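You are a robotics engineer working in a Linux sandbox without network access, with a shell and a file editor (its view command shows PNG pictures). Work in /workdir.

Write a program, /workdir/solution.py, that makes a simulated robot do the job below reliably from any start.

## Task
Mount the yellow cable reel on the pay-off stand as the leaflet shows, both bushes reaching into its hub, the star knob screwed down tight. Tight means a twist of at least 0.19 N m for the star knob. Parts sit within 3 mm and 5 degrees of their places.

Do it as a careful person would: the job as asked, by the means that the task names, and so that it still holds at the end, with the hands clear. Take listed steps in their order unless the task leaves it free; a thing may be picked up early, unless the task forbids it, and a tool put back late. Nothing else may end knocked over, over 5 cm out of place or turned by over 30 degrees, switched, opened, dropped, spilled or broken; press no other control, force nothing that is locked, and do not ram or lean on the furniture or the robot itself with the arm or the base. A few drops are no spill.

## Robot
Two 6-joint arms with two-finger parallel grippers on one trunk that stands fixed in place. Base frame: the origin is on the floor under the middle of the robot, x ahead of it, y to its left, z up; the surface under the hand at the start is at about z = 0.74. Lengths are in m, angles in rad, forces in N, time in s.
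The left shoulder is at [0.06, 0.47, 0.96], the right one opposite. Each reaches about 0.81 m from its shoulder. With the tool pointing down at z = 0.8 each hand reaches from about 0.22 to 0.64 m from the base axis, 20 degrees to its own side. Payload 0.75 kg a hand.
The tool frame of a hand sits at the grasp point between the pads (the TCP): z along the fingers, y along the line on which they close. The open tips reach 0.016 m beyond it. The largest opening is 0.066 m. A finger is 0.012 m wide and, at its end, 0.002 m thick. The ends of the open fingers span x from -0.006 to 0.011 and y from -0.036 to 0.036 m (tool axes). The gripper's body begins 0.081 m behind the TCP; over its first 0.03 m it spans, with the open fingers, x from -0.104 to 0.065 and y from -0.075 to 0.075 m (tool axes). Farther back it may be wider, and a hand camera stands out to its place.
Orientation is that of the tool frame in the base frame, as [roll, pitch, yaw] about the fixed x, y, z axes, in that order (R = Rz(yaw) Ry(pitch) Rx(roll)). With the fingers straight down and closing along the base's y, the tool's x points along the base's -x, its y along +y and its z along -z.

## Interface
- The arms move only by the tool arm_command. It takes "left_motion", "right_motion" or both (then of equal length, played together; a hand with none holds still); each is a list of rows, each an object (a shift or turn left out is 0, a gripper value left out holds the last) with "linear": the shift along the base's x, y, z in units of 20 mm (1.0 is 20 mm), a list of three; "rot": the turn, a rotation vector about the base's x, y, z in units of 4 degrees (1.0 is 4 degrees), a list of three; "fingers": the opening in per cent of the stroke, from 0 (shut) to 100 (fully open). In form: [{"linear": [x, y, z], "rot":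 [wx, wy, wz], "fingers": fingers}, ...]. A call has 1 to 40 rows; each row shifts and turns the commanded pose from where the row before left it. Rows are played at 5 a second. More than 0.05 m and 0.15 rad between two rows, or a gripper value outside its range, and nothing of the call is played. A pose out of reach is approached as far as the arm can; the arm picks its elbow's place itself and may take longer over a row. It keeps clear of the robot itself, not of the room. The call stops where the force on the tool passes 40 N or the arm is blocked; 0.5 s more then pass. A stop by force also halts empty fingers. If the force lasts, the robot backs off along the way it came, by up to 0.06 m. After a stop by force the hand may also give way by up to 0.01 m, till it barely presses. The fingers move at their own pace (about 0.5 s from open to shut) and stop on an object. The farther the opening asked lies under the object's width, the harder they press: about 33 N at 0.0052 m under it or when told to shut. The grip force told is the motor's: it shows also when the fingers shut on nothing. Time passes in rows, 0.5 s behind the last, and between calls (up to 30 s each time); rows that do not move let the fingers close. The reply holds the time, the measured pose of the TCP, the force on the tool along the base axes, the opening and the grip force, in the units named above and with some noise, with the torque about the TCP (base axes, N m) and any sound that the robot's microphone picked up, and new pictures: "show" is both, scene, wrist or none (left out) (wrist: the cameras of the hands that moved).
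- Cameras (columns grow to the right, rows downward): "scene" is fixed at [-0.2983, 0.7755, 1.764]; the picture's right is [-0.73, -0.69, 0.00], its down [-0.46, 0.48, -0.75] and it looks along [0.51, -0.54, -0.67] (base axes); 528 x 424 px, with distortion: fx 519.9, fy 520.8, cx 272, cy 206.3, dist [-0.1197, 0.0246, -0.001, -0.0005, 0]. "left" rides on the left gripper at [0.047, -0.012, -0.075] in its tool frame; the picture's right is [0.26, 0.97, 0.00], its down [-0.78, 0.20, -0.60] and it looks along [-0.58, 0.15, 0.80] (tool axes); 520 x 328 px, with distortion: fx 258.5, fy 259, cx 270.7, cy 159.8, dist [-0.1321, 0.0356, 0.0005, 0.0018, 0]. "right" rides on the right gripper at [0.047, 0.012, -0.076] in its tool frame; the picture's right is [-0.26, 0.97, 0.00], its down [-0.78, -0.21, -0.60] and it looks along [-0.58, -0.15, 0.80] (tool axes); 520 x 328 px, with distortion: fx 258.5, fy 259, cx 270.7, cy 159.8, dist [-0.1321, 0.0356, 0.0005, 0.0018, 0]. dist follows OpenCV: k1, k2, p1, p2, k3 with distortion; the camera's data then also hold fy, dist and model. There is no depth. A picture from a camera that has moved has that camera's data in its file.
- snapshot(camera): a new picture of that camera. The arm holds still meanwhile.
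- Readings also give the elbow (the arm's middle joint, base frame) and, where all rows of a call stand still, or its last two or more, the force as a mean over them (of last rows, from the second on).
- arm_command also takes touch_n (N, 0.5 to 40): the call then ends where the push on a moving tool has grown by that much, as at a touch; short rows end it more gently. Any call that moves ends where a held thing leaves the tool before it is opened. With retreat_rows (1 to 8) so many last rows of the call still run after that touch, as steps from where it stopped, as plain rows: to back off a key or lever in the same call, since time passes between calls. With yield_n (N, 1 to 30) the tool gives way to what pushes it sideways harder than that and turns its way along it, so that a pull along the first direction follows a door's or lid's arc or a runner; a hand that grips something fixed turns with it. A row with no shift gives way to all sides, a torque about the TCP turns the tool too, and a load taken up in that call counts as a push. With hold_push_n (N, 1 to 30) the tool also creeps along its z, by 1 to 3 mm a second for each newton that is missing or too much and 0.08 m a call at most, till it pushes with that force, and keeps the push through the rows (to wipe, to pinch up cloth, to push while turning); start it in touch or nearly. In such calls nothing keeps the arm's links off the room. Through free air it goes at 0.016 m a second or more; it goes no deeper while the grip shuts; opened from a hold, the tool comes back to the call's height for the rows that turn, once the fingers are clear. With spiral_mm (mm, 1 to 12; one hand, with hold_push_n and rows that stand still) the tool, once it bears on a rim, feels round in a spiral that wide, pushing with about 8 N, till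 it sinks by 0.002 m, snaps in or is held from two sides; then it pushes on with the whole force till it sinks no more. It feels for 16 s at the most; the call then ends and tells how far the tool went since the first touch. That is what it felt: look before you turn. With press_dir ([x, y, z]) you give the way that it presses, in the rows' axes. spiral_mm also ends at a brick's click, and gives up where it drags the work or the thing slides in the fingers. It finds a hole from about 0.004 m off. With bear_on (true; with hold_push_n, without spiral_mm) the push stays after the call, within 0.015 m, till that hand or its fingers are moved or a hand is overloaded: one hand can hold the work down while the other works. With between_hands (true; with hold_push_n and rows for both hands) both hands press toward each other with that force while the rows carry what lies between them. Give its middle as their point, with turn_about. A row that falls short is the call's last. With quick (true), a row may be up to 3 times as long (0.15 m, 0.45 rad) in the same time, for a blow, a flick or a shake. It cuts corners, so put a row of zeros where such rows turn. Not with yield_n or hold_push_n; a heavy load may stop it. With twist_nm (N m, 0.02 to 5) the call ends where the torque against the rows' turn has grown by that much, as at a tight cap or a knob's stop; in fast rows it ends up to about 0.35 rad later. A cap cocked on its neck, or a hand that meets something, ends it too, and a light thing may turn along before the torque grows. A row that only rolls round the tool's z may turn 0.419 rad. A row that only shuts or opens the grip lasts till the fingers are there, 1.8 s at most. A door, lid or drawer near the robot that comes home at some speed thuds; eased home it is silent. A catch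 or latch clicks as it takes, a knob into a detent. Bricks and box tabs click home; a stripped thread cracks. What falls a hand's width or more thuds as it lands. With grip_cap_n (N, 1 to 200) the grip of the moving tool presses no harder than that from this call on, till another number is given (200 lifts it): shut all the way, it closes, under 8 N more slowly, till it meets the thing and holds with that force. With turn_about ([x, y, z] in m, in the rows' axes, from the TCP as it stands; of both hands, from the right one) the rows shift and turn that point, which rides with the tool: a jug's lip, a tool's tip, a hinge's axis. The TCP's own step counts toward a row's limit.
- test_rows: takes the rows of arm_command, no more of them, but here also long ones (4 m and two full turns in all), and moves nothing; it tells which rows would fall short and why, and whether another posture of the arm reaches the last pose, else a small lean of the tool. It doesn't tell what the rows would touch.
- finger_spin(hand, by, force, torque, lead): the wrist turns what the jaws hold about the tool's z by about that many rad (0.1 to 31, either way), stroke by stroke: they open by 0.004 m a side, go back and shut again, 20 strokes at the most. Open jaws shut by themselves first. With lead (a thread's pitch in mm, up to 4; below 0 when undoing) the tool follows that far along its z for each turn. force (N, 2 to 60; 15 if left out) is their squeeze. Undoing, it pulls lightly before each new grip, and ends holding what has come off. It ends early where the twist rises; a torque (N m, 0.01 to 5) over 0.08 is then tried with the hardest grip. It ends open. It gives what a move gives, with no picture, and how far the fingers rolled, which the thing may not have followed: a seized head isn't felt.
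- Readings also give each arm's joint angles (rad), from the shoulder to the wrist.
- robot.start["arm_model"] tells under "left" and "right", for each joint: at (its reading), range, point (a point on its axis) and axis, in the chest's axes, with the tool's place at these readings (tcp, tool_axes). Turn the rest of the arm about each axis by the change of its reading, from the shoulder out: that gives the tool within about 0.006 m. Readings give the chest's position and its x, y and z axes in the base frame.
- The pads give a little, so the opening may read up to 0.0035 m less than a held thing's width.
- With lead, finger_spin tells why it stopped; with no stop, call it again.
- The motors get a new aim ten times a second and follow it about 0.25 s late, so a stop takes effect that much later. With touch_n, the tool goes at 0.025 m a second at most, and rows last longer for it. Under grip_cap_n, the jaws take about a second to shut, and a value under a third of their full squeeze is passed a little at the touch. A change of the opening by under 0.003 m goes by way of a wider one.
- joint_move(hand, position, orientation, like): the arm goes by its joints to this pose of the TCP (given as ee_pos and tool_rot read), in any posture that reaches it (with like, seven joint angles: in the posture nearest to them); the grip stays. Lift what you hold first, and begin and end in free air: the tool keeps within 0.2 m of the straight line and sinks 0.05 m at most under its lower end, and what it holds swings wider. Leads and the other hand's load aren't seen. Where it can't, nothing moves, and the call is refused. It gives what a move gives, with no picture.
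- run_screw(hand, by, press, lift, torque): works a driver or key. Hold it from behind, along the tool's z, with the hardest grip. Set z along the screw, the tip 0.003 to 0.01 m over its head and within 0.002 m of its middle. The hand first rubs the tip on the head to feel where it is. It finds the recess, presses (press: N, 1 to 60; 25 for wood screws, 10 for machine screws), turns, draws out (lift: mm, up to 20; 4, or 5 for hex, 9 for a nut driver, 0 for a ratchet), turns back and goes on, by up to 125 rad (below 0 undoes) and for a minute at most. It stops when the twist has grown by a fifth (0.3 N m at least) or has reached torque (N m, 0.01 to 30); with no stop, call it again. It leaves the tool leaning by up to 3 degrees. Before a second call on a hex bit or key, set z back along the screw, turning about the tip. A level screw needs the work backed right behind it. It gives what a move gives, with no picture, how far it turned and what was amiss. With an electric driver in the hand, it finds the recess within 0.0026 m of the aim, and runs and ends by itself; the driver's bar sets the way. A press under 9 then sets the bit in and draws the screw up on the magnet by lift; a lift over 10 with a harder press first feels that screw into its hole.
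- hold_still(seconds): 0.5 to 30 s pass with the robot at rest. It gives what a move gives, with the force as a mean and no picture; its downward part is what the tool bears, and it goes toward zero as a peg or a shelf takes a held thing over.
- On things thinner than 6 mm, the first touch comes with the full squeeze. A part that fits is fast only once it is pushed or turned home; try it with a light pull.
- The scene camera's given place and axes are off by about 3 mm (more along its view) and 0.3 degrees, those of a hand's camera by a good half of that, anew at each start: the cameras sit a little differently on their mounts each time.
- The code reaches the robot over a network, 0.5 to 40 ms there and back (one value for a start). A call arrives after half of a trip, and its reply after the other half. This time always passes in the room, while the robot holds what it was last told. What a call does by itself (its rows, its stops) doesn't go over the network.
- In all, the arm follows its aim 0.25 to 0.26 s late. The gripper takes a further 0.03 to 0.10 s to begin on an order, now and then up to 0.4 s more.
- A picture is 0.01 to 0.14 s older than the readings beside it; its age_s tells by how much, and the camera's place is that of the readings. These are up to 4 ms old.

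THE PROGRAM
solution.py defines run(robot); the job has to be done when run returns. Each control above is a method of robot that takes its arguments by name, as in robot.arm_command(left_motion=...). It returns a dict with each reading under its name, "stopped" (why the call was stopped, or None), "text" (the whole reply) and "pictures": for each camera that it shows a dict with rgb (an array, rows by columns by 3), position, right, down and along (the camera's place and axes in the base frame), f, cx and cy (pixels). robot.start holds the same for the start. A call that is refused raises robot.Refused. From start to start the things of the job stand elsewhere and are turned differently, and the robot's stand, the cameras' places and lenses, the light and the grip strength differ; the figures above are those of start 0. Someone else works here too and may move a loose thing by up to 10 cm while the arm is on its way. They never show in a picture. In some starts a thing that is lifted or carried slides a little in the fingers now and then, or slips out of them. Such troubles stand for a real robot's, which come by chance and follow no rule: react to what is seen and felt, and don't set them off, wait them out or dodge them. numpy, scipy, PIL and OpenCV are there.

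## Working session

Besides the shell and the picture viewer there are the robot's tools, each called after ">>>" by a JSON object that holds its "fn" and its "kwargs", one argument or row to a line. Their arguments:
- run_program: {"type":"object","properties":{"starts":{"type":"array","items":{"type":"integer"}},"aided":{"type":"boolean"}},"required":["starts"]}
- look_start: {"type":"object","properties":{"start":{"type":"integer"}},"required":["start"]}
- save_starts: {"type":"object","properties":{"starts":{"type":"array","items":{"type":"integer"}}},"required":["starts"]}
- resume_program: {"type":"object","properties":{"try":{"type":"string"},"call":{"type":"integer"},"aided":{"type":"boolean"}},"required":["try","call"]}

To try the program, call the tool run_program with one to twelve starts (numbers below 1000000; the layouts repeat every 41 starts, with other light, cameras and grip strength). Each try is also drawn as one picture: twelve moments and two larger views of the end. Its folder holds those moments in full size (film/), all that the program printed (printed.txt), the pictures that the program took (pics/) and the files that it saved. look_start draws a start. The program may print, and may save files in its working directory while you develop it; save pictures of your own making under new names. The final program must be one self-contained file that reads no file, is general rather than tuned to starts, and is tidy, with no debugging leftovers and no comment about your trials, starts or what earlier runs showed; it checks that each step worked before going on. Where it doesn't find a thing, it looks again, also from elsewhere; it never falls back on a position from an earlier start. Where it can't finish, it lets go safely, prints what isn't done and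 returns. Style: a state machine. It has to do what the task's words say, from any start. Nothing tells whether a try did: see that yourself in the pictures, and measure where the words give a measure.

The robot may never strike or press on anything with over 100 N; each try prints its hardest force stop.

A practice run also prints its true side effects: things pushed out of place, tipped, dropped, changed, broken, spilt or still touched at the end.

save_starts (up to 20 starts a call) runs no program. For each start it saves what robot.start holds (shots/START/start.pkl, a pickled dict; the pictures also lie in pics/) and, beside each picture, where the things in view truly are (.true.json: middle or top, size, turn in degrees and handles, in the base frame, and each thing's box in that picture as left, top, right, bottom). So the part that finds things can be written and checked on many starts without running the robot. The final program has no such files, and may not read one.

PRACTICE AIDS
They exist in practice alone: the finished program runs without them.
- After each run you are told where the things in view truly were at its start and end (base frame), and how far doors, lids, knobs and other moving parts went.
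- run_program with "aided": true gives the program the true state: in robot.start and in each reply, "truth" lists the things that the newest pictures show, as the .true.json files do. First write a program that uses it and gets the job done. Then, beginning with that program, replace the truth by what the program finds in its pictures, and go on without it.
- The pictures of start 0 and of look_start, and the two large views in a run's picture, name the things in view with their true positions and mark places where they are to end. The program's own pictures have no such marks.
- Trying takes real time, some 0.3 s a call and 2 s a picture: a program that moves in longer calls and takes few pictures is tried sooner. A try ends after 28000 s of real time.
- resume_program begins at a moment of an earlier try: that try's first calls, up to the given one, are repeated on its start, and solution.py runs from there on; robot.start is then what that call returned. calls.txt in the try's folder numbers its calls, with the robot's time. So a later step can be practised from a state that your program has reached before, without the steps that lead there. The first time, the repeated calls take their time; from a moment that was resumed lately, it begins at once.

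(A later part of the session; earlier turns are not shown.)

```bash
cd /workdir && cat src/70_job.py; cat dev.py; cat exp.py; cat tl.py
```

```text
# ---------------------------------------------------------------- the job

# Where a hand looks for the stand: x, and y toward its own side.
STAND_SEARCH = [(0.44, 0.0), (0.40, 0.15), (0.55, -0.08), (0.32, -0.08), (0.55, 0.2)]
# Distance, turn and lean of the pictures of the stand that calibrate an arm.
STAND_VIEWS = [(0.30, -35, 0), (0.30, 35, 0), (0.30, 0, -20), (0.27, 0, 25), (0.24, 0, 0)]
# Rounds of pictures of the table: x, y toward the hand's own side, distance, turn and lean.
TABLE_VIEWS = [[(0.27, 0.12, 0.33, 0, -20), (0.55, 0.28, 0.33, 0, 0), (0.40, 0.32, 0.40, 0, -10)],
               [(0.33, 0.48, 0.33, 0, -15), (0.55, 0.50, 0.35, 0, 0), (0.60, 0.12, 0.35, 0, 0),
                (0.42, 0.0, 0.38, 0, -5), (0.25, 0.0, 0.33, 0, -15), (0.36, 0.22, 0.30, 40, -10)]]
HOVER = Stand.top + 6 * MM
REEL_RELEASE = 57 * MM
KNOB_SUNK = Stand.top - 1.5 * MM
# The twist at which the knob is left, as the motors read it with their own friction.
TIGHT_TWIST = 0.6
MOST_TROUBLES = 14


class Job:
    """The state machine: each state is a method that returns the next state, or None at the end.

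    calibrate -> survey -> choose -> approach -> pick -> carry -> thread -> check -> choose ...
    A part that is put down on the way goes pick -> put_down -> choose. The knob goes
    carry -> start_knob -> screw <-> tighten -> inspect. A trouble leads to recover.
    """

    def __init__(self, robot):
        self.robot = robot
        self.arms = [Arm(robot, "left"), Arm(robot, "right")]
        self.room = Room(Calibration(self.arms), make_parts())
        self.knob = self.room.parts[-1]
        self.arm, self.plan, self.held, self.strokes = self.arms[0], None, None, None
        self.views, self.troubles, self.picks, self.turned = [], 0, 0, 0.0

    def run(self, state):
        while state is not None:
            try:
                state = state()
            except (Trouble, self.robot.Refused) as trouble:
                print(f"Trouble: {trouble}.")
                self.troubles += 1
                state = self.recover if self.troubles <= MOST_TROUBLES else self.give_up

    @property
    def next_part(self):
        return next(part for part in self.room.parts if not part.mounted)

    @property
    def part(self):
        return self.plan.part if self.plan else self.next_part

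    @property
    def watcher(self):
        return self.arms[self.arm is self.arms[0]]

    # ------------------------------------------------------------ looking

    def park(self, arm):
        travel(self.room, arm, make_pose([0.30, arm.chain.shoulder[1], 1.0], tool_axes(0.0)), speed=0.24)

    def look_at(self, arm, target, distance, turn, lean):
        """A picture of the target, or None if the hand cannot get there."""
        goal = viewpoint(arm, np.asarray(target), distance, turn * DEG, lean * DEG)
        if goal is None:
            return None
        travel(self.room, arm, goal, speed=0.24)
        return arm.look()

    def look_in_hand(self):
        """Find how the held part sits between the fingers."""
        view, body = self.arm.look(), self.part.body
        self.check_hold()
        spread = [4 * DEG, 4 * DEG, 0.1 if body.symmetry else 1e-4] + [3 * MM] * 3
        fit = align(view, body, self.arm.pose @ self.held, spread, (8, 5, 3, 2, 1.5, 1.5))
        if fit.support < 0.7:
            wide = align(view, body, self.arm.pose @ self.held, 2 * np.array(spread), (22, 14, 8, 5, 3, 2, 1.5))
            fit = max(fit, wide, key=lambda fit: fit.count)
        if fit.support > 0.5:
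            self.held = inverse(self.arm.pose) @ fit.pose

    def holds(self):
        return self.held is not None and abs(self.arm.opening - self.part.width) < 5 * MM

    def check_hold(self):
        if not self.holds():
            raise Trouble(f"the {self.part.name} is not in the fingers")

    def watch(self, poses=()):
        """A picture of the spindle from the free hand, placed by the stand as it shows there.

        Returns it with the test for what the working hand and the parts in these poses hide.
        """
        def hidden(points, parts=()):
            to_tool = inverse(self.arm.pose)
            covered = behind_fingers(apply(to_tool, view.eye), apply(to_tool, points), self.arm.opening, 2 * MM)
            for body, pose in parts:
                covered |= body.crossings(apply(inverse(pose), view.eye), apply(inverse(pose), points), 3 * MM)[0]
            return covered

        stack = [(part.body, part.pose) for part in self.room.parts if part.mounted] + list(poses)
        for distance, turn in ((0.34, 0), (0.38, 15), (0.38, -15)):
            view = self.look_at(self.watcher, self.room.foot + 0.05 * UP, distance, turn, 22)
            fit = view and fit_stand(view, self.room.stand, bare=False, hidden=lambda points: hidden(points, stack))
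            if fit:
                view.shift(self.room.stand @ inverse(fit.pose))
                return view, hidden
        raise Trouble("the stand does not show")

    def find_on_spindle(self, part):
        """The pose of a part that sits on the spindle, at its seat or higher up, or None."""
        view, hidden = self.watch([(part.body, raised(self.room.stand, part.seat))])
        play = 3 * MM if part.body is REEL else 0.7 * MM
        best = None
        for height in np.arange(part.seat, Stand.top, 4 * MM):
            guess = raised(self.room.stand, height)
            if part.body.symmetry:
                guess = search(view, part.body, guess, 1 * MM, hidden)
            spread = [3 * DEG, 3 * DEG, 0.1 if part.body.symmetry else 1e-4, play, play, 2.5 * MM]
            fit = align(view, part.body, guess, spread, (4, 3, 2, 1.5, 1.5), hidden)
            if fit.support > 0.5 and (best is None or fit.count > best.count):
                best = fit
            if fit.support > 0.7:
                break
        return best and best.pose

    # ------------------------------------------------------------ over the spindle

    def over_spindle(self, height, turn=0.0):
        """The tool's pose that holds the part on the spindle's axis with its underside at this height."""
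        place = self.room.foot + UP * height - self.arm.spindle_offset
        return holding(self.held, place, self.arm.bearing(self.room.foot) + turn)

    def held_pose(self):
        return nudged(self.arm.pose @ self.held, np.r_[0, 0, 0, self.arm.spindle_offset])

    def held_height(self):
        return self.held_pose()[2, 3] - TABLE_Z

    def centre(self, height, within):
        """Bring the held part onto the spindle's axis while the other hand watches from the side."""
        arm, body = self.arm, self.part.body
        across = 3 * MM if body is REEL else 0.7 * MM
        spread = [2 * DEG, 2 * DEG, 0.05 if body.symmetry else 1e-4, 3 * MM, across, 3 * MM]
        for _ in range(4):
            arm.settle(self.over_spindle(height), 0.6 * within, 2 * MM, self.held)
            self.check_hold()
            if body is SPRING:
                return
            view, hidden = self.watch([(body, self.held_pose())])
            fit = align(view, body, self.held_pose(), spread, (7, 5, 3, 2, 1.5, 1.5), hidden,
                        arm.bearing(self.room.foot))
            if fit.support < 0.45:
                return
            arm.spindle_offset = fit.position - (arm.pose @ self.held)[:3, 3]
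            if level_distance(fit.position, self.room.foot) < within:
                return

    def lower_to(self, height):
        self.arm.move(self.over_spindle(height), 0.035, rest=1)
        self.check_hold()
        if self.held_height() > height + 5 * MM:
            raise Trouble(f"the {self.part.name} is caught on the spindle")

    def release_height(self):
        """The lowest height on the spindle at which the hand has room to let the part go."""
        for height in np.arange(self.part.seat + 2 * MM, Stand.top - 25 * MM, 2 * MM):
            tool = self.over_spindle(height)
            gap = self.room.clearance(self.arm, tool, self.part.opening, self.part)
            if gap > 3 * MM and self.arm.reaches(tool):
                break
        return height

    def let_go(self):
        """Open the fingers and lift the hand clear."""
        self.arm.grip(max(self.part.opening, self.arm.opening))
        self.held = None
        self.arm.move(raised(self.arm.pose, max(TABLE_Z + CARRY + 25 * MM - self.arm.pose[2, 3], 0.03)), 0.1)

    # ------------------------------------------------------------ states

    def calibrate(self):
        """Find the stand, and each arm's errors from several pictures of it."""
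        calibration = self.room.calibration = Calibration(self.arms)
        self.views = []
        self.park(self.arms[1])
        for arm in self.arms:
            for x, y in STAND_SEARCH:
                view = self.look_at(arm, [x, y * np.sign(arm.chain.shoulder[1]), TABLE_Z + 0.02], 0.36, 0, 10)
                guess = view and Map([view]).stand()
                fit = guess is not None and fit_stand(view, guess, rough=True)
                if fit:
                    break
            else:
                raise Trouble(f"the {arm.side} hand does not find the stand")
            calibration.add(view, fit)
            self.views.append(view)
            for distance, turn, lean in STAND_VIEWS:
                view = self.look_at(arm, self.room.foot + 0.02 * UP, distance, turn, lean)
                fit = view and fit_stand(view, self.room.stand, rough=calibration.count(arm) < 2)
                if fit:
                    calibration.add(view, fit)
                    self.views.append(view)
            if calibration.count(arm) < 4:
                raise Trouble(f"the {arm.side} hand sees too little of the stand")
            self.views += self.look_round(arm, TABLE_VIEWS[0])
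        return self.survey

    def look_round(self, arm, places):
        """Pictures of the table on this arm's side; the arm ends parked."""
        side = np.sign(arm.chain.shoulder[1])
        views = [self.look_at(arm, [x, y * side, TABLE_Z], distance, turn * side, lean)
                 for x, y, distance, turn, lean in places]
        self.park(arm)
        return list(filter(None, views))

    def survey(self):
        """Find the leaflet and the parts, with more pictures if one is missing."""
        if len(self.room.take_in(self.views)) < len(self.room.parts):
            for arm in self.arms:
                self.views += self.look_round(arm, TABLE_VIEWS[1])
            self.room.take_in(self.views)
        self.views = []
        return self.choose

    def search(self):
        """Look for a part that is not where it was: round the hand first, then all over the table."""
        part, arm = self.part, self.arm
        near = [*arm.pose[:2, 3], TABLE_Z]
        part.pose = None
        self.park(self.watcher)
        views = list(filter(None, [self.look_at(arm, near, 0.38, turn, -5) for turn in (-35, 35)]))
        if views and part in self.room.take_in(views):
            return self.choose
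        for places in TABLE_VIEWS:
            views += self.look_round(arm, places) + self.look_round(self.watcher, places)
            if part in self.room.take_in(views):
                return self.choose
        print(f"The {part.name} is nowhere to be seen in a pose in which it can be taken.")
        return self.give_up

    def choose(self):
        """Plan the way of the next part."""
        self.plan = None
        if self.part.pose is None:
            return self.search
        self.picks += 1
        if self.picks > 40:
            return self.give_up
        self.plan = make_plan(self.room, self.arms, self.part)
        self.arm = self.plan.grip.arm
        return self.approach

    def approach(self):
        """Look at the part from close by."""
        part, grip = self.part, self.plan.grip
        self.park(self.watcher)
        travel(self.room, self.arm, part.backed_off(part.grasp(part.pose[:3, 3], grip.yaw, grip.lean)))
        fit = locate(self.arm.look(), part.body, part.pose, 22 * MM)
        if fit.support < 0.5:
            raise Trouble(f"the {part.name} is not where it was")
        shift = level_distance(fit.position, part.pose[:3, 3])
        part.pose = upright(fit.position, yaw_of(fit.pose))
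        return self.pick if shift < 6 * MM else self.choose

    def pick(self):
        """Grip the part and lift it a little."""
        part, arm, (_, _, lean, yaw) = self.part, self.arm, self.plan.grip
        if part is self.knob:
            yaw += knob_grip_turn(part.pose, yaw)
        grasp = part.grasp(part.pose[:3, 3], yaw, lean)
        arm.move(raised(grasp, 28 * MM), 0.08, fingers=part.opening)
        arm.settle(raised(grasp, 28 * MM), 1 * MM, 3 * MM)
        arm.move(grasp, 0.04, rest=1)
        if arm.pose[2, 3] > grasp[2, 3] + 6 * MM:
            raise Trouble(f"the fingers do not get down to the {part.name}")
        arm.settle(grasp, 1 * MM, 1 * MM, tries=2)
        arm.grip(0.0, grip_cap_n=200)
        self.held = inverse(arm.pose) @ part.pose
        self.check_hold()
        part.pose = None
        arm.move(raised(arm.pose, 30 * MM), 0.06)
        self.look_in_hand()
        return self.carry if self.plan.stop is None else self.put_down

    def put_down(self):
        """Set the part on the table for the next grip."""
        part, arm = self.part, self.arm

        def above(height):
            return holding(self.held, self.plan.stop + UP * height, self.plan.stop_yaw)

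        travel(self.room, arm, above(30 * MM), part, self.held)
        self.look_in_hand()
        arm.move(above(8 * MM), 0.04)
        arm.settle(above(8 * MM), 3 * MM, 2 * MM, self.held, tries=2)
        arm.move(above(0.0), 0.015, rest=1, free=False)
        self.check_hold()
        place = arm.pose @ self.held
        part.pose = upright([*place[:2, 3], TABLE_Z], yaw_of(place))
        self.let_go()
        return self.choose

    def carry(self):
        """Bring the part over the spindle."""
        travel(self.room, self.arm, self.over_spindle(CARRY), self.part, self.held)
        if self.part.body is not SPRING:
            self.look_in_hand()
        self.arm.move(self.over_spindle(HOVER + 3 * MM), 0.04)
        return self.start_knob if self.part is self.knob else self.thread

    def thread(self):
        """Lower the part down the spindle and let it go at or just over its seat."""
        if self.part.body is REEL:
            self.arm.settle(self.over_spindle(HOVER), 1.5 * MM, 3 * MM, self.held)
            self.lower_to(REEL_RELEASE + 5 * MM)
            self.centre(REEL_RELEASE, 0.8 * MM)
        else:
            self.centre(HOVER, 1.2 * MM)
            self.lower_to(137 * MM)
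            self.arm.settle(self.over_spindle(137 * MM), 0.8 * MM, 3 * MM, self.held, tries=3)
            self.lower_to(120 * MM)
            self.lower_to(self.release_height())
        self.let_go()
        return self.check

    def check(self):
        """See whether the part sits in its seat; one that is stuck higher up is taken again."""
< truncated lines 330-353 >
...d_height()), 0.03, rest=1)
            self.look_in_hand()
        else:
            raise Trouble("the star knob does not go onto its stud")
        self.park(self.watcher)
        height = self.held_height() - 2 * MM
        path = [self.over_spindle(height, -turn * DEG) for turn in range(5, 91, 5)]
        arm.follow(list(takewhile(arm.reaches, path)), rest=1, free=False)
        self.let_go()
        return self.check

    def stroke(self, last, **options):
        """Turn the hand round the knob's axis from where it is to this turn."""
        first = self.hand_turn()
        turns = np.linspace(first, last, int(abs(last - first) / PATH_TURN) + 2)[1:]
        self.arm.follow([self.knob_grasp(turn) for turn in turns], **options)

    def knob_grasp(self, turn):
        return knob_grasp(self.knob, self.strokes, self.knob.pose[:3, 3], turn)

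    def hand_turn(self):
        return wrapped(yaw_of(self.arm.pose) + np.pi - self.arm.bearing(self.knob.pose[:3, 3]))

    def look_at_knob(self):
        """With the open fingers round the knob, find its place and its lobes as this hand sees them."""
        fit = locate(self.arm.look(), KNOB, self.knob.pose, 5 * MM)
        if fit.support < 0.5:
            raise Trouble("the star knob does not show between the fingers")
        self.knob.pose = upright(fit.position, yaw_of(fit.pose))

    def screw(self):
        """Turn the knob down stroke by stroke, with a light grip, until its twist rises."""
        self.strokes = plan_strokes(self.room, self.arms, self.knob)
        arm, _, half = self.strokes
        self.arm = arm
        self.park(self.watcher)
        travel(self.room, arm, raised(self.knob_grasp(0.0), 25 * MM))
        self.look_at_knob()
        arm.move(self.knob_grasp(0.0), 0.05)
        turned = 0.0
        while turned < 8 * 2 * np.pi:
            self.stroke(half)
            arm.settle(self.knob_grasp(half), 1.2 * MM, 2.5 * MM, tries=2)
            self.stroke(-half, fingers=0.0, free=False, twist_nm=0.2, grip_cap_n=15)
            gripped, ended, turn = abs(arm.opening - self.knob.width) < 6 * MM, arm.stopped, half - self.hand_turn()
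            arm.grip(self.knob.opening)
            if not gripped:
                raise Trouble("the star knob is not between the fingers")
            turned += turn
            self.knob.pose[2, 3] = max(self.knob.pose[2, 3] - 1.5 * MM * turn / (2 * np.pi), TABLE_Z + self.knob.seat)
            if ended:
                return self.tighten
        raise Trouble("the star knob turns without getting tight")

    def tighten(self):
        """With the hardest grip, turn the knob on in small steps until it is tight."""
        arm, half = self.arm, min(self.strokes.half, 60 * DEG)
        self.stroke(half - 15 * DEG)
        self.look_at_knob()
        first = half - 15 * DEG + knob_grip_turn(self.knob.pose, yaw_of(arm.pose) + np.pi)
        self.stroke(first)
        arm.settle(self.knob_grasp(first), 1 * MM, 2 * MM, tries=3)
        arm.grip(0.0, grip_cap_n=200)
        for turn in np.arange(first, -half, -4 * DEG)[1:]:
            arm.follow([self.knob_grasp(turn)], rest=1, free=False)
            if arm.torque[2] > TIGHT_TWIST or arm.stopped:
                break
        twist = arm.torque[2]
        self.let_go()
        self.picks += 1
        if twist > TIGHT_TWIST:
            print(f"The star knob is turned down with a twist of {twist:.2f} N m.")
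            return self.inspect
        return self.screw if self.picks <= 40 else self.give_up

    def inspect(self):
        """See that the tight knob is right down, and clear the hands."""
        pose = self.find_on_spindle(self.knob)
        if pose is None or pose[2, 3] > TABLE_Z + self.knob.seat + 2.5 * MM:
            raise Trouble("the star knob is not down in its place")
        self.knob.mounted = True
        for arm in self.arms:
            self.park(arm)
        print("The reel is mounted and the star knob is tight.")
        return None

    def recover(self):
        """After a trouble, go on with a part that is still held, or else look for it."""
        if self.room.table_top is None:
            return self.calibrate
        self.arm.command([{}])
        if self.holds():
            return self.carry if self.plan.stop is None else self.put_down
        at_spindle = level_distance(self.arm.pose[:3, 3], self.room.foot) < 40 * MM
        self.let_go()
        return self.check if at_spindle else self.search

    def give_up(self):
        """Set down what is held, clear the hands and tell what is left to do."""
        steps = [self.set_aside] + [partial(self.park, arm) for arm in (self.arm, self.watcher)]
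        for step in steps:
            try:
                step()
            except (Trouble, self.robot.Refused) as trouble:
                print(f"Trouble: {trouble}.")
        left = [part.name for part in self.room.parts if not part.mounted]
        print("Not done: " + (", ".join(left) or "clearing the hands") + ".")
        return None

    def set_aside(self):
        """Leave a held part on the spindle if it is threaded, or else on the table."""
        if self.holds() and not (self.room.on_spindle(self.held_pose()) and self.held_height() < KNOB_SUNK):
            place = next(iter(free_places(self.room, self.part, [self.arm])), None)
            if place is None:
                raise Trouble(f"there is no room to put the {self.part.name} down")
            self.plan = self.plan._replace(stop=place[:3, 3], stop_yaw=self.arm.bearing(place[:3, 3]))
            self.put_down()
        elif self.held is not None:
            self.let_go()


def run(robot):
    job = Job(robot)
    job.run(job.calibrate)


# ================================================================ development harness
import pickle, sys, traceback, builtins, time
np.set_printoptions(linewidth=200,suppress=True)
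LOG=[]; CHECK={}; DBG=open('dbg.txt','w')
def dbg(*a): builtins.print(*a,file=DBG,flush=True)
def print(*a): builtins.print(*a); dbg('PRINT',*a)
class Spy:
    def __init__(s,r): s.r=r; s.start=r.start; s.Refused=r.Refused; s.n=0; s.t=0; s.truth=[]; s.f=open('replies.txt','w')
    def __getattr__(s,k):
        def call(**kw):
            x=getattr(s.r,k)(**kw); s.n+=1
            s.t=x.get('t',s.t)
            if x.get('pictures'): s.truth=x.get('truth',[])
            opts={a:(len(b) if 'motion' in a else b) for a,b in kw.items()}; side='left' if 'left_motion' in kw else 'right'
            s.f.write(f'--- {s.n} {k} {opts}\n'+' | '.join(l for l in x.get('text','').split('\n') if not l.startswith(('chest','truth','left' if side=='right' else 'right')) and 'elbow' not in l)[:900]+'\n'); s.f.flush()
            if x.get('stopped'): dbg('   [stop %d] %s'%(s.n,x['stopped']))
            extra={a:b for a,b in x.items() if not a.startswith(('left','right','chest','stop')) and a not in('t','stopped','text','pictures','truth','taken')}
            if extra: dbg('   [%d]'%s.n,extra)
            return x
        return call
NAMES={id(DISC):'disc',id(NECK_UP_BUSH):'lower',id(NECK_DOWN_BUSH):'upper',id(REEL):'reel',id(SPRING):'spring',id(KNOB):'knob'}
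def true_of(n,near):
    c=[t for t in JOB.robot.truth if t['name'].split()[-1]==('bush' if n in('lower','upper') else n)]
    if not c: return ''
    t=min(c,key=lambda t:np.linalg.norm(np.array(t['centre'])-near)); return 'true %s t%s y%s'%(t['centre'],t['tilt'],t['yaw'])
_align=align
def align(view,shape,guess,spread,spans,hidden=None,bearing=0.0):
    f=_align(view,shape,guess,spread,spans,hidden,bearing)
    who=sys._getframe(1).f_code.co_name; who2=sys._getframe(2).f_code.co_name
    if who in('locate','fit_stand'): who=who2
    if who not in('measure_mount','<listcomp>','confirm'):
        n=NAMES.get(id(shape),'stand'); e=step_between(guess,f.pose); S=JOB.room.stand
        rel=(f.position-(S[:3,3] if S is not None else 0))*1e3
        if who!='calibrate' and not(who=='find_on_spindle' and f.support<.4):
            dbg('    %d %s %s s%.2f n%d d%s r%s at%s tilt%.1f'%(JOB.robot.n,who,n,f.support,f.count,(e[3:]*1e3).round(1),np.degrees(e[:3]).round(1),rel.round(1),tilt_of(f.pose)/DEG),true_of(n,f.position) if n!='stand' else '')
        if hasattr(view,'entry'): view.entry['fits'].append(dict(who=who,n=n,guess=guess,pose=f.pose,support=f.support,cam=view.pose,tool=view.tool))
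    return f
_look=Arm.look
def look(self):
    v=_look(self)
    v.entry=dict(call=JOB.robot.n,state=STATE[0],png=cv2.imencode('.png',v.rgb.astype(np.uint8))[1],focal=v.focal,centre=v.centre,dist=v.dist,pose=v.pose,tool=v.tool,opening=v.opening,side=self.side,joints=v.joints,fits=[],truth=JOB.robot.truth,other=[(a.pose,a.opening) for a in JOB.arms if a is not self][0]); LOG.append(v.entry); return v
Arm.look=look
STATE=['']
def snapshot(j):
    ai=lambda a:j.arms.index(a); P=j.plan
    return dict(arms=[dict(errors=a.errors,mount_shift=a.mount_shift.copy(),mount_information=a.mount_information.copy(),aim=a.aim,spindle_offset=a.spindle_offset,told_mount=a.told_mount,chain=dict(a.chain.__dict__)) for a in j.arms],
        stand=j.room.stand,leaflet=j.room.leaflet,top=None if j.room.table_top is None else np.packbits(j.room.table_top),parts=[(None if p.pose is None else p.pose.copy(),p.mounted) for p in j.room.parts],arm=ai(j.arm),held=j.held,
        plan=P and (j.room.parts.index(P.part),P.grip.cost,ai(P.grip.arm),P.grip.lean,P.grip.yaw,P.stop,P.stop_yaw),strokes=j.strokes and (ai(j.strokes.arm),*j.strokes[1:]))
def restore(j,c):
    for a,d in zip(j.arms,c['arms']):
        d=dict(d); a.chain.__dict__.update(d.pop('chain')); a.__dict__.update(d)
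    j.room.calibration.stand=c['stand']; j.room.leaflet=c['leaflet']; j.room.table_top=np.unpackbits(c['top']).reshape(len(MAP_X),-1)>0
    for p,(q,m) in zip(j.room.parts,c['parts']): p.pose,p.mounted=q,m
    j.arm=j.arms[c['arm']]; j.held=c['held']; P=c['plan']; S=c['strokes']
    j.plan=P and Plan(j.room.parts[P[0]],Grip(P[1],j.arms[P[2]],P[3],P[4]),P[5],P[6]); j.strokes=S and Strokes(j.arms[S[0]],*S[1:])
def wrap(name):
    f=getattr(Job,name)
    def g(self,*a,**k):
        STATE[0]=name; CHECK[self.robot.n,name]=snapshot(self)
        dbg('%d t%.0f %s'%(self.robot.n,self.robot.t,name.upper()))
        r=f(self,*a,**k)
        if name=='choose' and self.plan:
            P=self.plan; dbg('    plan',P.part.name,P.grip.arm.side,'lean',round(P.grip.lean/DEG),'turn',round((P.grip.yaw-P.grip.arm.bearing(P.part.pose[:3,3]))/DEG),'cost %.1f'%P.grip.cost,'at',P.part.pose[:3,3].round(3),'stop',P.stop)
        if name=='survey': dbg('    stand',self.room.foot.round(4),[np.degrees(a.errors[:6]).round(1) for a in self.arms],[None if p.pose is None else p.pose[:2,3].round(3) for p in self.room.parts])
        return r
    setattr(Job,name,g)
for _n in 'calibrate survey search choose approach pick put_down carry thread check start_knob screw tighten inspect recover give_up'.split(): wrap(_n)
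_command=Arm.command
def command(self,rows,**o):
    _command(self,rows,**o); j=JOB; fr=[sys._getframe(k).f_code.co_name for k in range(1,5)]
    if STATE[0] in('thread','start_knob','put_down') and self is j.arm and j.held is not None and ('lower_to' in fr or 'hold_push_n' in o or o=={} and fr[0]=='follow' and fr[1]=='start_knob'):
        dbg('    %d held at'%j.robot.n,((j.held_pose()[:3,3]-j.room.foot)*1e3).round(1),'F',self.force,'off',(self.spindle_offset*1e3).round(1))
    if STATE[0]=='screw' and 'twist_nm' in o or STATE[0]=='tighten' and fr[1]=='tighten':
        dbg('    %d turn %d w%.1f F'%(j.robot.n,j.hand_turn()/DEG,self.opening*1e3),self.force,'M',self.torque)
    if STATE[0]=='pick' and 'grip_cap_n' in o:
        dbg('    %d grip w%.1f F'%(j.robot.n,self.opening*1e3),self.force)
Arm.command=command
def run(robot):
    global JOB
    spy=Spy(robot)
    if RESUME:
        path,s,n,name=RESUME; spy.start=pickle.load(open(f'/workdir/shots/{s%41}/start.pkl','rb')); spy.n=n
    JOB=Job.__new__(Job); JOB.robot=spy; JOB.room=Room(Calibration([]),[]); JOB.__init__(spy); state=JOB.calibrate
    if RESUME:
        restore(JOB,pickle.load(open(f'/workdir/runs/{path}/log.pkl','rb'))['check'][n,name]); state=getattr(JOB,name)
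        r=robot.start if 'left_ee_pos' in robot.start else spy.hold_still(seconds=.5)
        for a in JOB.arms: a.take(r)
    try:
        JOB.run(state)
        dbg('end t%.0f'%spy.t,[(t['name'].split()[-1],t['centre'],t['tilt']) for t in spy.snapshot(camera='scene').get('truth',[])])
    finally: pickle.dump(dict(log=LOG,check=CHECK),open('log.pkl','wb'))
RESUME=None
import pickle,glob,time,sys
exec(''.join(open(f).read() for f in sorted(glob.glob('/workdir/src/[1-6]*.py'))))
np.set_printoptions(linewidth=200,suppress=True)
def mkview(l):
    v=View(dict(rgb=l['rgb'],f=l['focal'][0],fy=l['focal'][1],cx=l['centre'][0],cy=l['centre'][1],dist=l['dist']),l['pose'],l['tool'],l['opening']); return v
def crop(v,c,half,size=400,pts=(),gamma=1.0,label=''):
    u=v.project(np.array(c,float)); s=size/(2*half)
    M=np.array([[-s,0,size/2+s*u[0]],[0,-s,size/2+s*u[1]]])
    im=cv2.warpAffine((255*(v.rgb[:,:,::-1]/255)**gamma).astype(np.uint8),M,(size,size),flags=cv2.INTER_CUBIC)
    for P,col in pts:
        for q in v.project(P)@M[:,:2].T+M[:,2]: cv2.circle(im,(int(q[0]*16),int(q[1]*16)),14,col,-1,cv2.LINE_AA,4)
    cv2.putText(im,label,(3,14),0,0.45,(0,0,255),1)
    return im
def sheet(ims,cols,name='/workdir/view/a.png'):
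    ims=list(ims)
    while len(ims)%cols: ims.append(np.zeros_like(ims[0]))
    cv2.imwrite(name,np.vstack([np.hstack(ims[i:i+cols]) for i in range(0,len(ims),cols)]))
import os
def load(s):
    f=sorted(glob.glob(f'/workdir/runs/02[3-5]_start{s}/log.pkl'))[-1]
    D=pickle.load(open(f,'rb')); D['views']=[mkview(l) for l in D['log']]; return D
def bgr(v): return v.rgb[:,:,::-1].astype(np.uint8)
BODY=dict(disc=DISC,lower=NECK_UP_BUSH,upper=NECK_DOWN_BUSH,reel=REEL,spring=SPRING,knob=KNOB)
def truths(D):
    T={}
    for t in D['truth']:
        n=t['name'].split()[-1]
        if n=='bush': n='lower' if t['tilt']<90 else 'upper'
        T[n]=np.array(t['centre'])
    return T
def see(v,n,g,reach=.02):
    b=BODY[n]; p=search(v,b,g,reach); p=search(v,b,p,.003)
    return align(v,b,p,[.3*DEG]*2+[.1 if b.symmetry else 1e-4]+[.003,.003,.0015],(2,1.5,1.5))
for b,m,f in ((DISC,'cork',(11,26)),(NECK_UP_BUSH,'white',(11,23)),(NECK_DOWN_BUSH,'white',(11,23)),(REEL,'black',(0,78)),(SPRING,'steel',(0,12)),(KNOB,'red',(7,20))):
    if not hasattr(b,'material'): b.material,b.face=m,np.array(f)*MM
def final_views(s):
    D=load(s)
    class Rb: start=pickle.load(open(f'/workdir/shots/{s}/start.pkl','rb'))
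    A={}
    for h,e,m in zip(('left','right'),D['errors'],D['mount']):
        a=A[h]=Arm(Rb,h); a.errors=e; a.mount_shift=m
    V=[]
    for v,l in zip(D['views'],D['log']):
        if 'joints' in l:
            a=A[l['side']]; v.pose=a.camera_at(l['joints'],a.errors); v.tool=a.tool_at(l['joints'],a.errors); v.tag=l['tag']; V.append(v)
    D['arms']=A
    return D,V
```

```bash
cd /workdir && sed -n 285,335p src/70_job.py; ls runs/025_start1 runs/025_start1/film; cat runs/025_start1/dbg.txt
```

```text
        return self.carry if self.plan.stop is None else self.put_down

    def put_down(self):
        """Set the part on the table for the next grip."""
        part, arm = self.part, self.arm

        def above(height):
            return holding(self.held, self.plan.stop + UP * height, self.plan.stop_yaw)

        travel(self.room, arm, above(30 * MM), part, self.held)
        self.look_in_hand()
        arm.move(above(8 * MM), 0.04)
        arm.settle(above(8 * MM), 3 * MM, 2 * MM, self.held, tries=2)
        arm.move(above(0.0), 0.015, rest=1, free=False)
        self.check_hold()
        place = arm.pose @ self.held
        part.pose = upright([*place[:2, 3], TABLE_Z], yaw_of(place))
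        self.let_go()
        return self.choose

    def carry(self):
        """Bring the part over the spindle."""
        travel(self.room, self.arm, self.over_spindle(CARRY), self.part, self.held)
        if self.part.body is not SPRING:
            self.look_in_hand()
        self.arm.move(self.over_spindle(HOVER + 3 * MM), 0.04)
        return self.start_knob if self.part is self.knob else self.thread

    def thread(self):
        """Lower the part down the spindle and let it go at or just over its seat."""
        if self.part.body is REEL:
            self.arm.settle(self.over_spindle(HOVER), 1.5 * MM, 3 * MM, self.held)
            self.lower_to(REEL_RELEASE + 5 * MM)
            self.centre(REEL_RELEASE, 0.8 * MM)
        else:
            self.centre(HOVER, 1.2 * MM)
            self.lower_to(137 * MM)
            self.arm.settle(self.over_spindle(137 * MM), 0.8 * MM, 3 * MM, self.held, tries=3)
            self.lower_to(120 * MM)
            self.lower_to(self.release_height())
        self.let_go()
        return self.check

    def check(self):
        """See whether the part sits in its seat; one that is stuck higher up is taken again."""
        part = self.part
        part.pose = raised(self.room.stand, part.seat) if part.body is SPRING else self.find_on_spindle(part)
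        if part.pose is None:
            print(f"The {part.name} is not on the spindle.")
            return self.search
        height = part.pose[2, 3] - TABLE_Z
runs/025_start1:
calls.txt
dbg.txt
film
film.png
log.pkl
pics
printed.txt
replies.txt
solution.py

runs/025_start1/film:
00_0s.png
01_22s.png
02_41s.png
03_72s.png
04_96s.png
05_116s.png
06_143s.png
07_169s.png
08_211s.png
09_265s.png
10_328s.png
11_369s.png
0 t0 CALIBRATE
39 t55 SURVEY
    stand [0.4004 0.0749 0.74  ] [array([-0.7,  0.1,  0.7, -0.1, -0.3, -2.3]), array([ 0.1, -0. ,  0.5,  1.3, -3. , -2. ])] [array([0.26, 0.04]), array([ 0.288, -0.068]), array([0.489, 0.268]), array([ 0.41 , -0.148]), array([ 0.474, -0.249]), array([ 0.367, -0.066])]
39 t55 CHOOSE
    plan cork disc left lean 0 turn 40 cost 3.0 at [0.26 0.04 0.74] stop None
39 t55 APPROACH
    42 approach disc s0.89 n90 d[ 0.3 -0.2 -0. ] r[-0.  0. -0.] at[-141.4  -33.9   -0. ] tilt0.0 true [0.256, 0.037, 0.744] t0 y36.0
42 t68 PICK
    47 grip w54.8 F [-2.1  5.6  0.9]
    49 look_in_hand disc s0.94 n83 d[0.8 0.3 0.8] r[-0.4 -0.2  0. ] at[-141.   -36.8   31.9] tilt0.9 true [0.256, 0.034, 0.777] t0 y36.0
49 t76 CARRY
    52 look_in_hand disc s0.89 n80 d[-0.1  0.   0.5] r[ 1.2  1.1 -0. ] at[  0.3   0.6 168.6] tilt2.3 true [0.397, 0.07, 0.914] t1 y12.0
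53 t81 THREAD
    56 watch stand s0.87 n129 d[ 1.   1.3 -1.8] r[ 0.1 -0.5 -0.1] at[ 1.   1.3 -1.8] tilt0.5 
    56 centre disc s0.89 n41 d[ 0.8 -0.9  2.4] r[-0.9 -0.   0. ] at[  0.6  -1.2 159.4] tilt0.6 true [0.396, 0.069, 0.903] t1 y12.0
    60 watch stand s0.88 n126 d[ 1.   1.  -1.8] r[ 0.  -0.4 -0.2] at[ 1.   1.  -1.8] tilt0.4 
    60 centre disc s0.94 n46 d[ 0.  -0.2 -0.9] r[0.2 0.4 0. ] at[ -0.   -0.1 156.1] tilt0.7 true [0.396, 0.07, 0.9] t1 y12.0
    61 held at [ -0.1   0.  138. ] F [ 1.5 -1.1  2.2] off [ 0.8 -1.   1.5]
    62 held at [  0.6  -0.2 120.3] F [ 2.7 -3.   2.3] off [ 0.8 -1.   1.5]
    63 held at [ 0.2  0.3 65.7] F [ 3.7 -3.3  3. ] off [ 0.8 -1.   1.5]
65 t98 CHECK
    66 watch stand s0.91 n125 d[ 0.7  1.6 -1.2] r[-0.2 -0.3 -0.3] at[ 0.7  1.6 -1.2] tilt0.3 
    66 find_on_spindle disc s0.88 n97 d[ 0.7 -0.7 -1.2] r[ 1.4 -0.2  0. ] at[ 0.7 -0.7 18.8] tilt1.4 true [0.397, 0.07, 0.764] t0 y8.0
PRINT The cork disc is mounted.
66 t98 CHOOSE
    plan lower bush left lean 15 turn 0 cost 3.5 at [ 0.288 -0.068  0.74 ] stop None
66 t98 APPROACH
    70 approach lower s0.83 n132 d[ 0.5 -0.4 -0.4] r[-0.  -0.1  0. ] at[-111.3 -141.6   -0.4] tilt0.1 true [0.284, -0.071, 0.752] t0 y36.0
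70 t106 PICK
    75 grip w27.4 F [-2.3  5.6  0.5]
    77 look_in_hand lower s0.70 n71 d[1.2 0.3 1.4] r[-1.5 -1.4  0. ] at[-109.4 -140.    26.6] tilt1.7 true [0.286, -0.07, 0.778] t1 y36.0
    77 look_in_hand lower s0.70 n71 d[1.2 0.3 1.4] r[-1.5 -1.5  0. ] at[-109.4 -140.    26.6] tilt1.7 true [0.286, -0.07, 0.778] t1 y36.0
77 t114 CARRY
    80 look_in_hand lower s0.79 n81 d[ 0.2 -0.1 -1.3] r[ 0.9  0.6 -0. ] at[  1.3  -0.5 173.4] tilt0.7 true [0.398, 0.069, 0.926] t2 y55.0
81 t119 THREAD
    86 watch stand s0.88 n130 d[ 1.   1.7 -1.8] r[ 0.1 -0.6 -0.2] at[ 1.   1.7 -1.8] tilt0.6 
    86 centre lower s0.93 n91 d[ 0.1 -0.   1. ] r[ 0.1  1.7 -0. ] at[ -0.2   0.2 156.9] tilt1.2 true [0.395, 0.071, 0.908] t0 y54.0
    87 held at [  0.2  -0.1 140.5] F [ 0.9 -0.6  2.8] off [ 0.9 -1.   2.6]
    91 held at [  1.    0.1 123.5] F [ 2.4 -2.1  2.4] off [ 0.9 -1.   2.6]
    92 held at [ 0.5  0.3 51.1] F [ 3.  -1.7  2.9] off [ 0.9 -1.   2.6]
94 t137 CHECK
    96 watch stand s0.89 n129 d[ 0.8  1.7 -1.5] r[ 0.1 -0.4 -0.2] at[ 0.8  1.7 -1.5] tilt0.4 
    96 find_on_spindle lower s0.85 n135 d[ 0.2 -0.4 -0.7] r[ 1.3 -0.4  0. ] at[ 0.2 -0.4 28.3] tilt1.3 true [0.397, 0.07, 0.781] t0 y54.0
PRINT The lower bush is mounted.
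96 t139 CHOOSE
    plan reel left lean 5 turn 0 cost 2.5 at [0.489 0.268 0.74 ] stop None
96 t139 APPROACH
    101 approach reel s0.99 n184 d[ 0.2 -0.1 -0.8] r[-0.   0.1 -0. ] at[ 86.2 193.   -0.8] tilt0.1 true [0.487, 0.261, 0.773] t0 y86.0
101 t147 PICK
    109 grip w37.3 F [-0.4  0.3  7.1]
    111 look_in_hand reel s0.86 n105 d[0.4 0.4 0.1] r[-0.1 -0.7 -0. ] at[ 83.2 195.1  19.7] tilt0.4 true [0.484, 0.262, 0.793] t0 y86.0
111 t158 CARRY
    114 look_in_hand reel s0.80 n98 d[ 0. -0.  0.] r[ 0. -0.  0.] at[ -1.8   1.9 170.7] tilt0.4 true [0.395, 0.072, 0.945] t0 y61.0
115 t163 THREAD
    117 held at [-2.5  1.8 63.8] F [ 0.8 -0.7 -2.1] off [ 0.9 -1.   2.6]
    123 watch stand s0.88 n80 d[ 0.6  0.7 -1. ] r[ 0.  -0.3 -0.1] at[ 0.6  0.7 -1. ] tilt0.3 
    123 centre reel s0.94 n172 d[-1.  -2.6 -1.4] r[-0.1  0.5 -0. ] at[-1.5 -2.5 55.2] tilt0.6 true [0.396, 0.069, 0.828] t0 y61.0
    130 watch stand s0.92 n78 d[0.2 0.5 0.6] r[-0.1  0.7 -0.1] at[0.2 0.5 0.6] tilt0.7 
    130 centre reel s0.94 n175 d[-0.4  1.  -2.2] r[ 0.1 -0.5  0. ] at[ 0.3  0.5 55.6] tilt0.5 true [0.398, 0.072, 0.83] t1 y62.0
132 t184 CHECK
    133 watch stand s0.95 n82 d[-0.3  0.6  1.2] r[-0.2  0.9 -0.2] at[-0.3  0.6  1.2] tilt0.9 
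    133 find_on_spindle reel s0.90 n257 d[-0.3 -1.8 -2.1] r[ 0.2 -0.7 -0. ] at[-0.3 -1.8 36.9] tilt0.8 true [0.397, 0.07, 0.812] t0 y63.0
PRINT The reel is mounted.
133 t185 CHOOSE
    plan upper bush right lean 35 turn -30 cost 6.2 at [ 0.41  -0.148  0.74 ] stop None
133 t185 APPROACH
    138 approach upper s0.94 n94 d[ 2.   0.3 -1.9] r[ 0.   0.2 -0. ] at[   6.2 -223.5   -1.9] tilt0.2 true [0.404, -0.152, 0.752] t180 y-67.0
138 t194 PICK
    142 grip w49.8 F [-1.  -3.1  3.1]
    144 look_in_hand upper s0.77 n63 d[-0.4  0.5  1.2] r[ 0.   0.5 -0. ] at[   4.7 -226.8   27.2] tilt0.8 true [0.402, -0.155, 0.78] t179 y-67.0
144 t201 CARRY
    147 look_in_hand upper s0.89 n72 d[ 0.2  0.  -0.2] r[ 0.3 -0.4 -0. ] at[ -0.9   1.5 163.5] tilt0.8 true [0.396, 0.072, 0.916] t179 y-21.0
148 t206 THREAD
    151 watch stand s1.00 n92 d[ 1.3 -2.  -1.2] r[ 0.  -0.4  0.2] at[ 1.3 -2.  -1.2] tilt0.4 
    151 centre upper s0.87 n46 d[0.6 1.  1.3] r[-0.8  0.4  0. ] at[  0.8   0.6 157.6] tilt1.0 true [0.397, 0.07, 0.909] t179 y-21.0
    152 held at [  0.5  -1.1 137.3] F [0.2 0.7 1.5] off [0.6 1.  1.3]
    154 held at [  0.5  -0.4 122.4] F [1.5 0.3 1.9] off [0.6 1.  1.3]
    155 held at [  0.5  -0.6 100.1] F [2.8 1.  1.2] off [0.6 1.  1.3]
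157 t218 CHECK
    158 watch stand s1.00 n93 d[ 1.5 -1.9 -2. ] r[-0.  -0.6  0.2] at[ 1.5 -1.9 -2. ] tilt0.6 
    158 find_on_spindle upper s0.89 n89 d[0.  0.3 0.6] r[-0.6 -0.2  0. ] at[ 0.   0.3 91.6] tilt0.6 true [0.397, 0.07, 0.843] t180 y-18.0
PRINT The upper bush is mounted.
158 t218 CHOOSE
    plan spring right lean 35 turn 30 cost 6.2 at [ 0.474 -0.249  0.74 ] stop None
158 t218 APPROACH
    162 approach spring s0.53 n35 d[ 0.6  1.1 -0.4] r[-0.  0. -0.] at[  71.3 -327.    -0.4] tilt0.0 true [0.468, -0.253, 0.751] t0 y113.0
162 t226 PICK
    166 grip w26.8 F [-0.1 -2.   3.5]
    168 look_in_hand spring s0.73 n27 d[-2.4 -0.4  1. ] r[0.9 2.9 0. ] at[  67.6 -327.2   28.3] tilt3.1 true [0.465, -0.253, 0.779] t1 y113.0
168 t233 CARRY
171 t239 THREAD
    174 held at [ -1.3   0.  139.5] F [0.3 1.  1.8] off [0.6 1.  1.3]
    177 held at [ -0.4  -0.2 121.7] F [-0.8 -2.6  5.2] off [0.6 1.  1.3]
    178 held at [  0.6   0.9 120. ] F [ -6.3 -11.4   3.4] off [0.6 1.  1.3]
180 t248 CHECK
PRINT The spring is mounted.
180 t248 CHOOSE
    plan star knob right lean 35 turn 44 cost 6.6 at [ 0.367 -0.066  0.74 ] stop None
180 t248 APPROACH
    185 approach knob s0.99 n99 d[ 0.  -0.2 -0.2] r[ 0.2  0.  -0.4] at[ -33.8 -143.5   -0.2] tilt0.2 true [0.363, -0.069, 0.752] t0 y82.0
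185 t255 PICK
    190 grip w47.0 F [-0.2  0.1  0.7]
    192 look_in_hand knob s0.84 n72 d[ 0.3 -0.1  1. ] r[ 1.4 -0.2 -1.2] at[ -36.1 -145.9   28.3] tilt1.0 true [0.361, -0.071, 0.78] t1 y82.0
192 t263 CARRY
    195 look_in_hand knob s0.87 n73 d[ 0.3  0.2 -0.4] r[-0.1  0.   0.8] at[ -3.3   0.9 162.9] tilt1.2 true [0.394, 0.073, 0.914] t3 y43.0
196 t268 START_KNOB
    199 watch stand s0.99 n90 d[ 1.4 -1.7 -1.7] r[-0.  -0.4  0.2] at[ 1.4 -1.7 -1.7] tilt0.4 
    199 centre knob s0.98 n48 d[0.8 1.3 0. ] r[-1.9 -1.3 -0.3] at[  0.9   1.6 156.4] tilt2.5 true [0.397, 0.071, 0.907] t2 y43.0
    204 watch stand s1.00 n90 d[ 1.2 -1.6 -1.1] r[ 0.1 -0.3  0.3] at[ 1.2 -1.6 -1.1] tilt0.3 
    204 centre knob s0.94 n50 d[ 0.   0.2 -0.6] r[-2.1 -0.5 -0.7] at[  0.    0.3 154.7] tilt2.4 true [0.396, 0.07, 0.906] t2 y43.0
   [205] {'the right tool went since the first touch': [-0.0003, -0.0003, -0.0004]}
    205 held at [  0.7   0.4 148. ] F [-2.1 -5.4  9.6] off [1.4 2.5 0.7]
    207 held at [  0.8   1.7 147.7] F [-2.4 -8.1 10.1] off [1.4 2.5 0.7]
209 t302 CHECK
    211 watch stand s0.98 n89 d[ 1.5 -1.8 -1.3] r[-0.3 -0.5  0.1] at[ 1.5 -1.8 -1.3] tilt0.6 
    211 find_on_spindle knob s0.41 n5 d[-0.  -0.1  1.4] r[ 0.9 -0.7 -2.8] at[  1.2   1.1 143.4] tilt1.2 true [0.397, 0.07, 0.899] t0 y-7.0
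PRINT The star knob is not on the spindle.
211 t305 SEARCH
PRINT The star knob is nowhere to be seen in a pose in which it can be taken.
257 t367 GIVE_UP
PRINT Not done: star knob.
end t367 [('reel', [0.397, 0.07, 0.812], 0), ('bush', [0.397, 0.07, 0.843], 180), ('spring', [0.397, 0.07, 0.866], 0), ('knob', [0.397, 0.07, 0.899], 0)]
```

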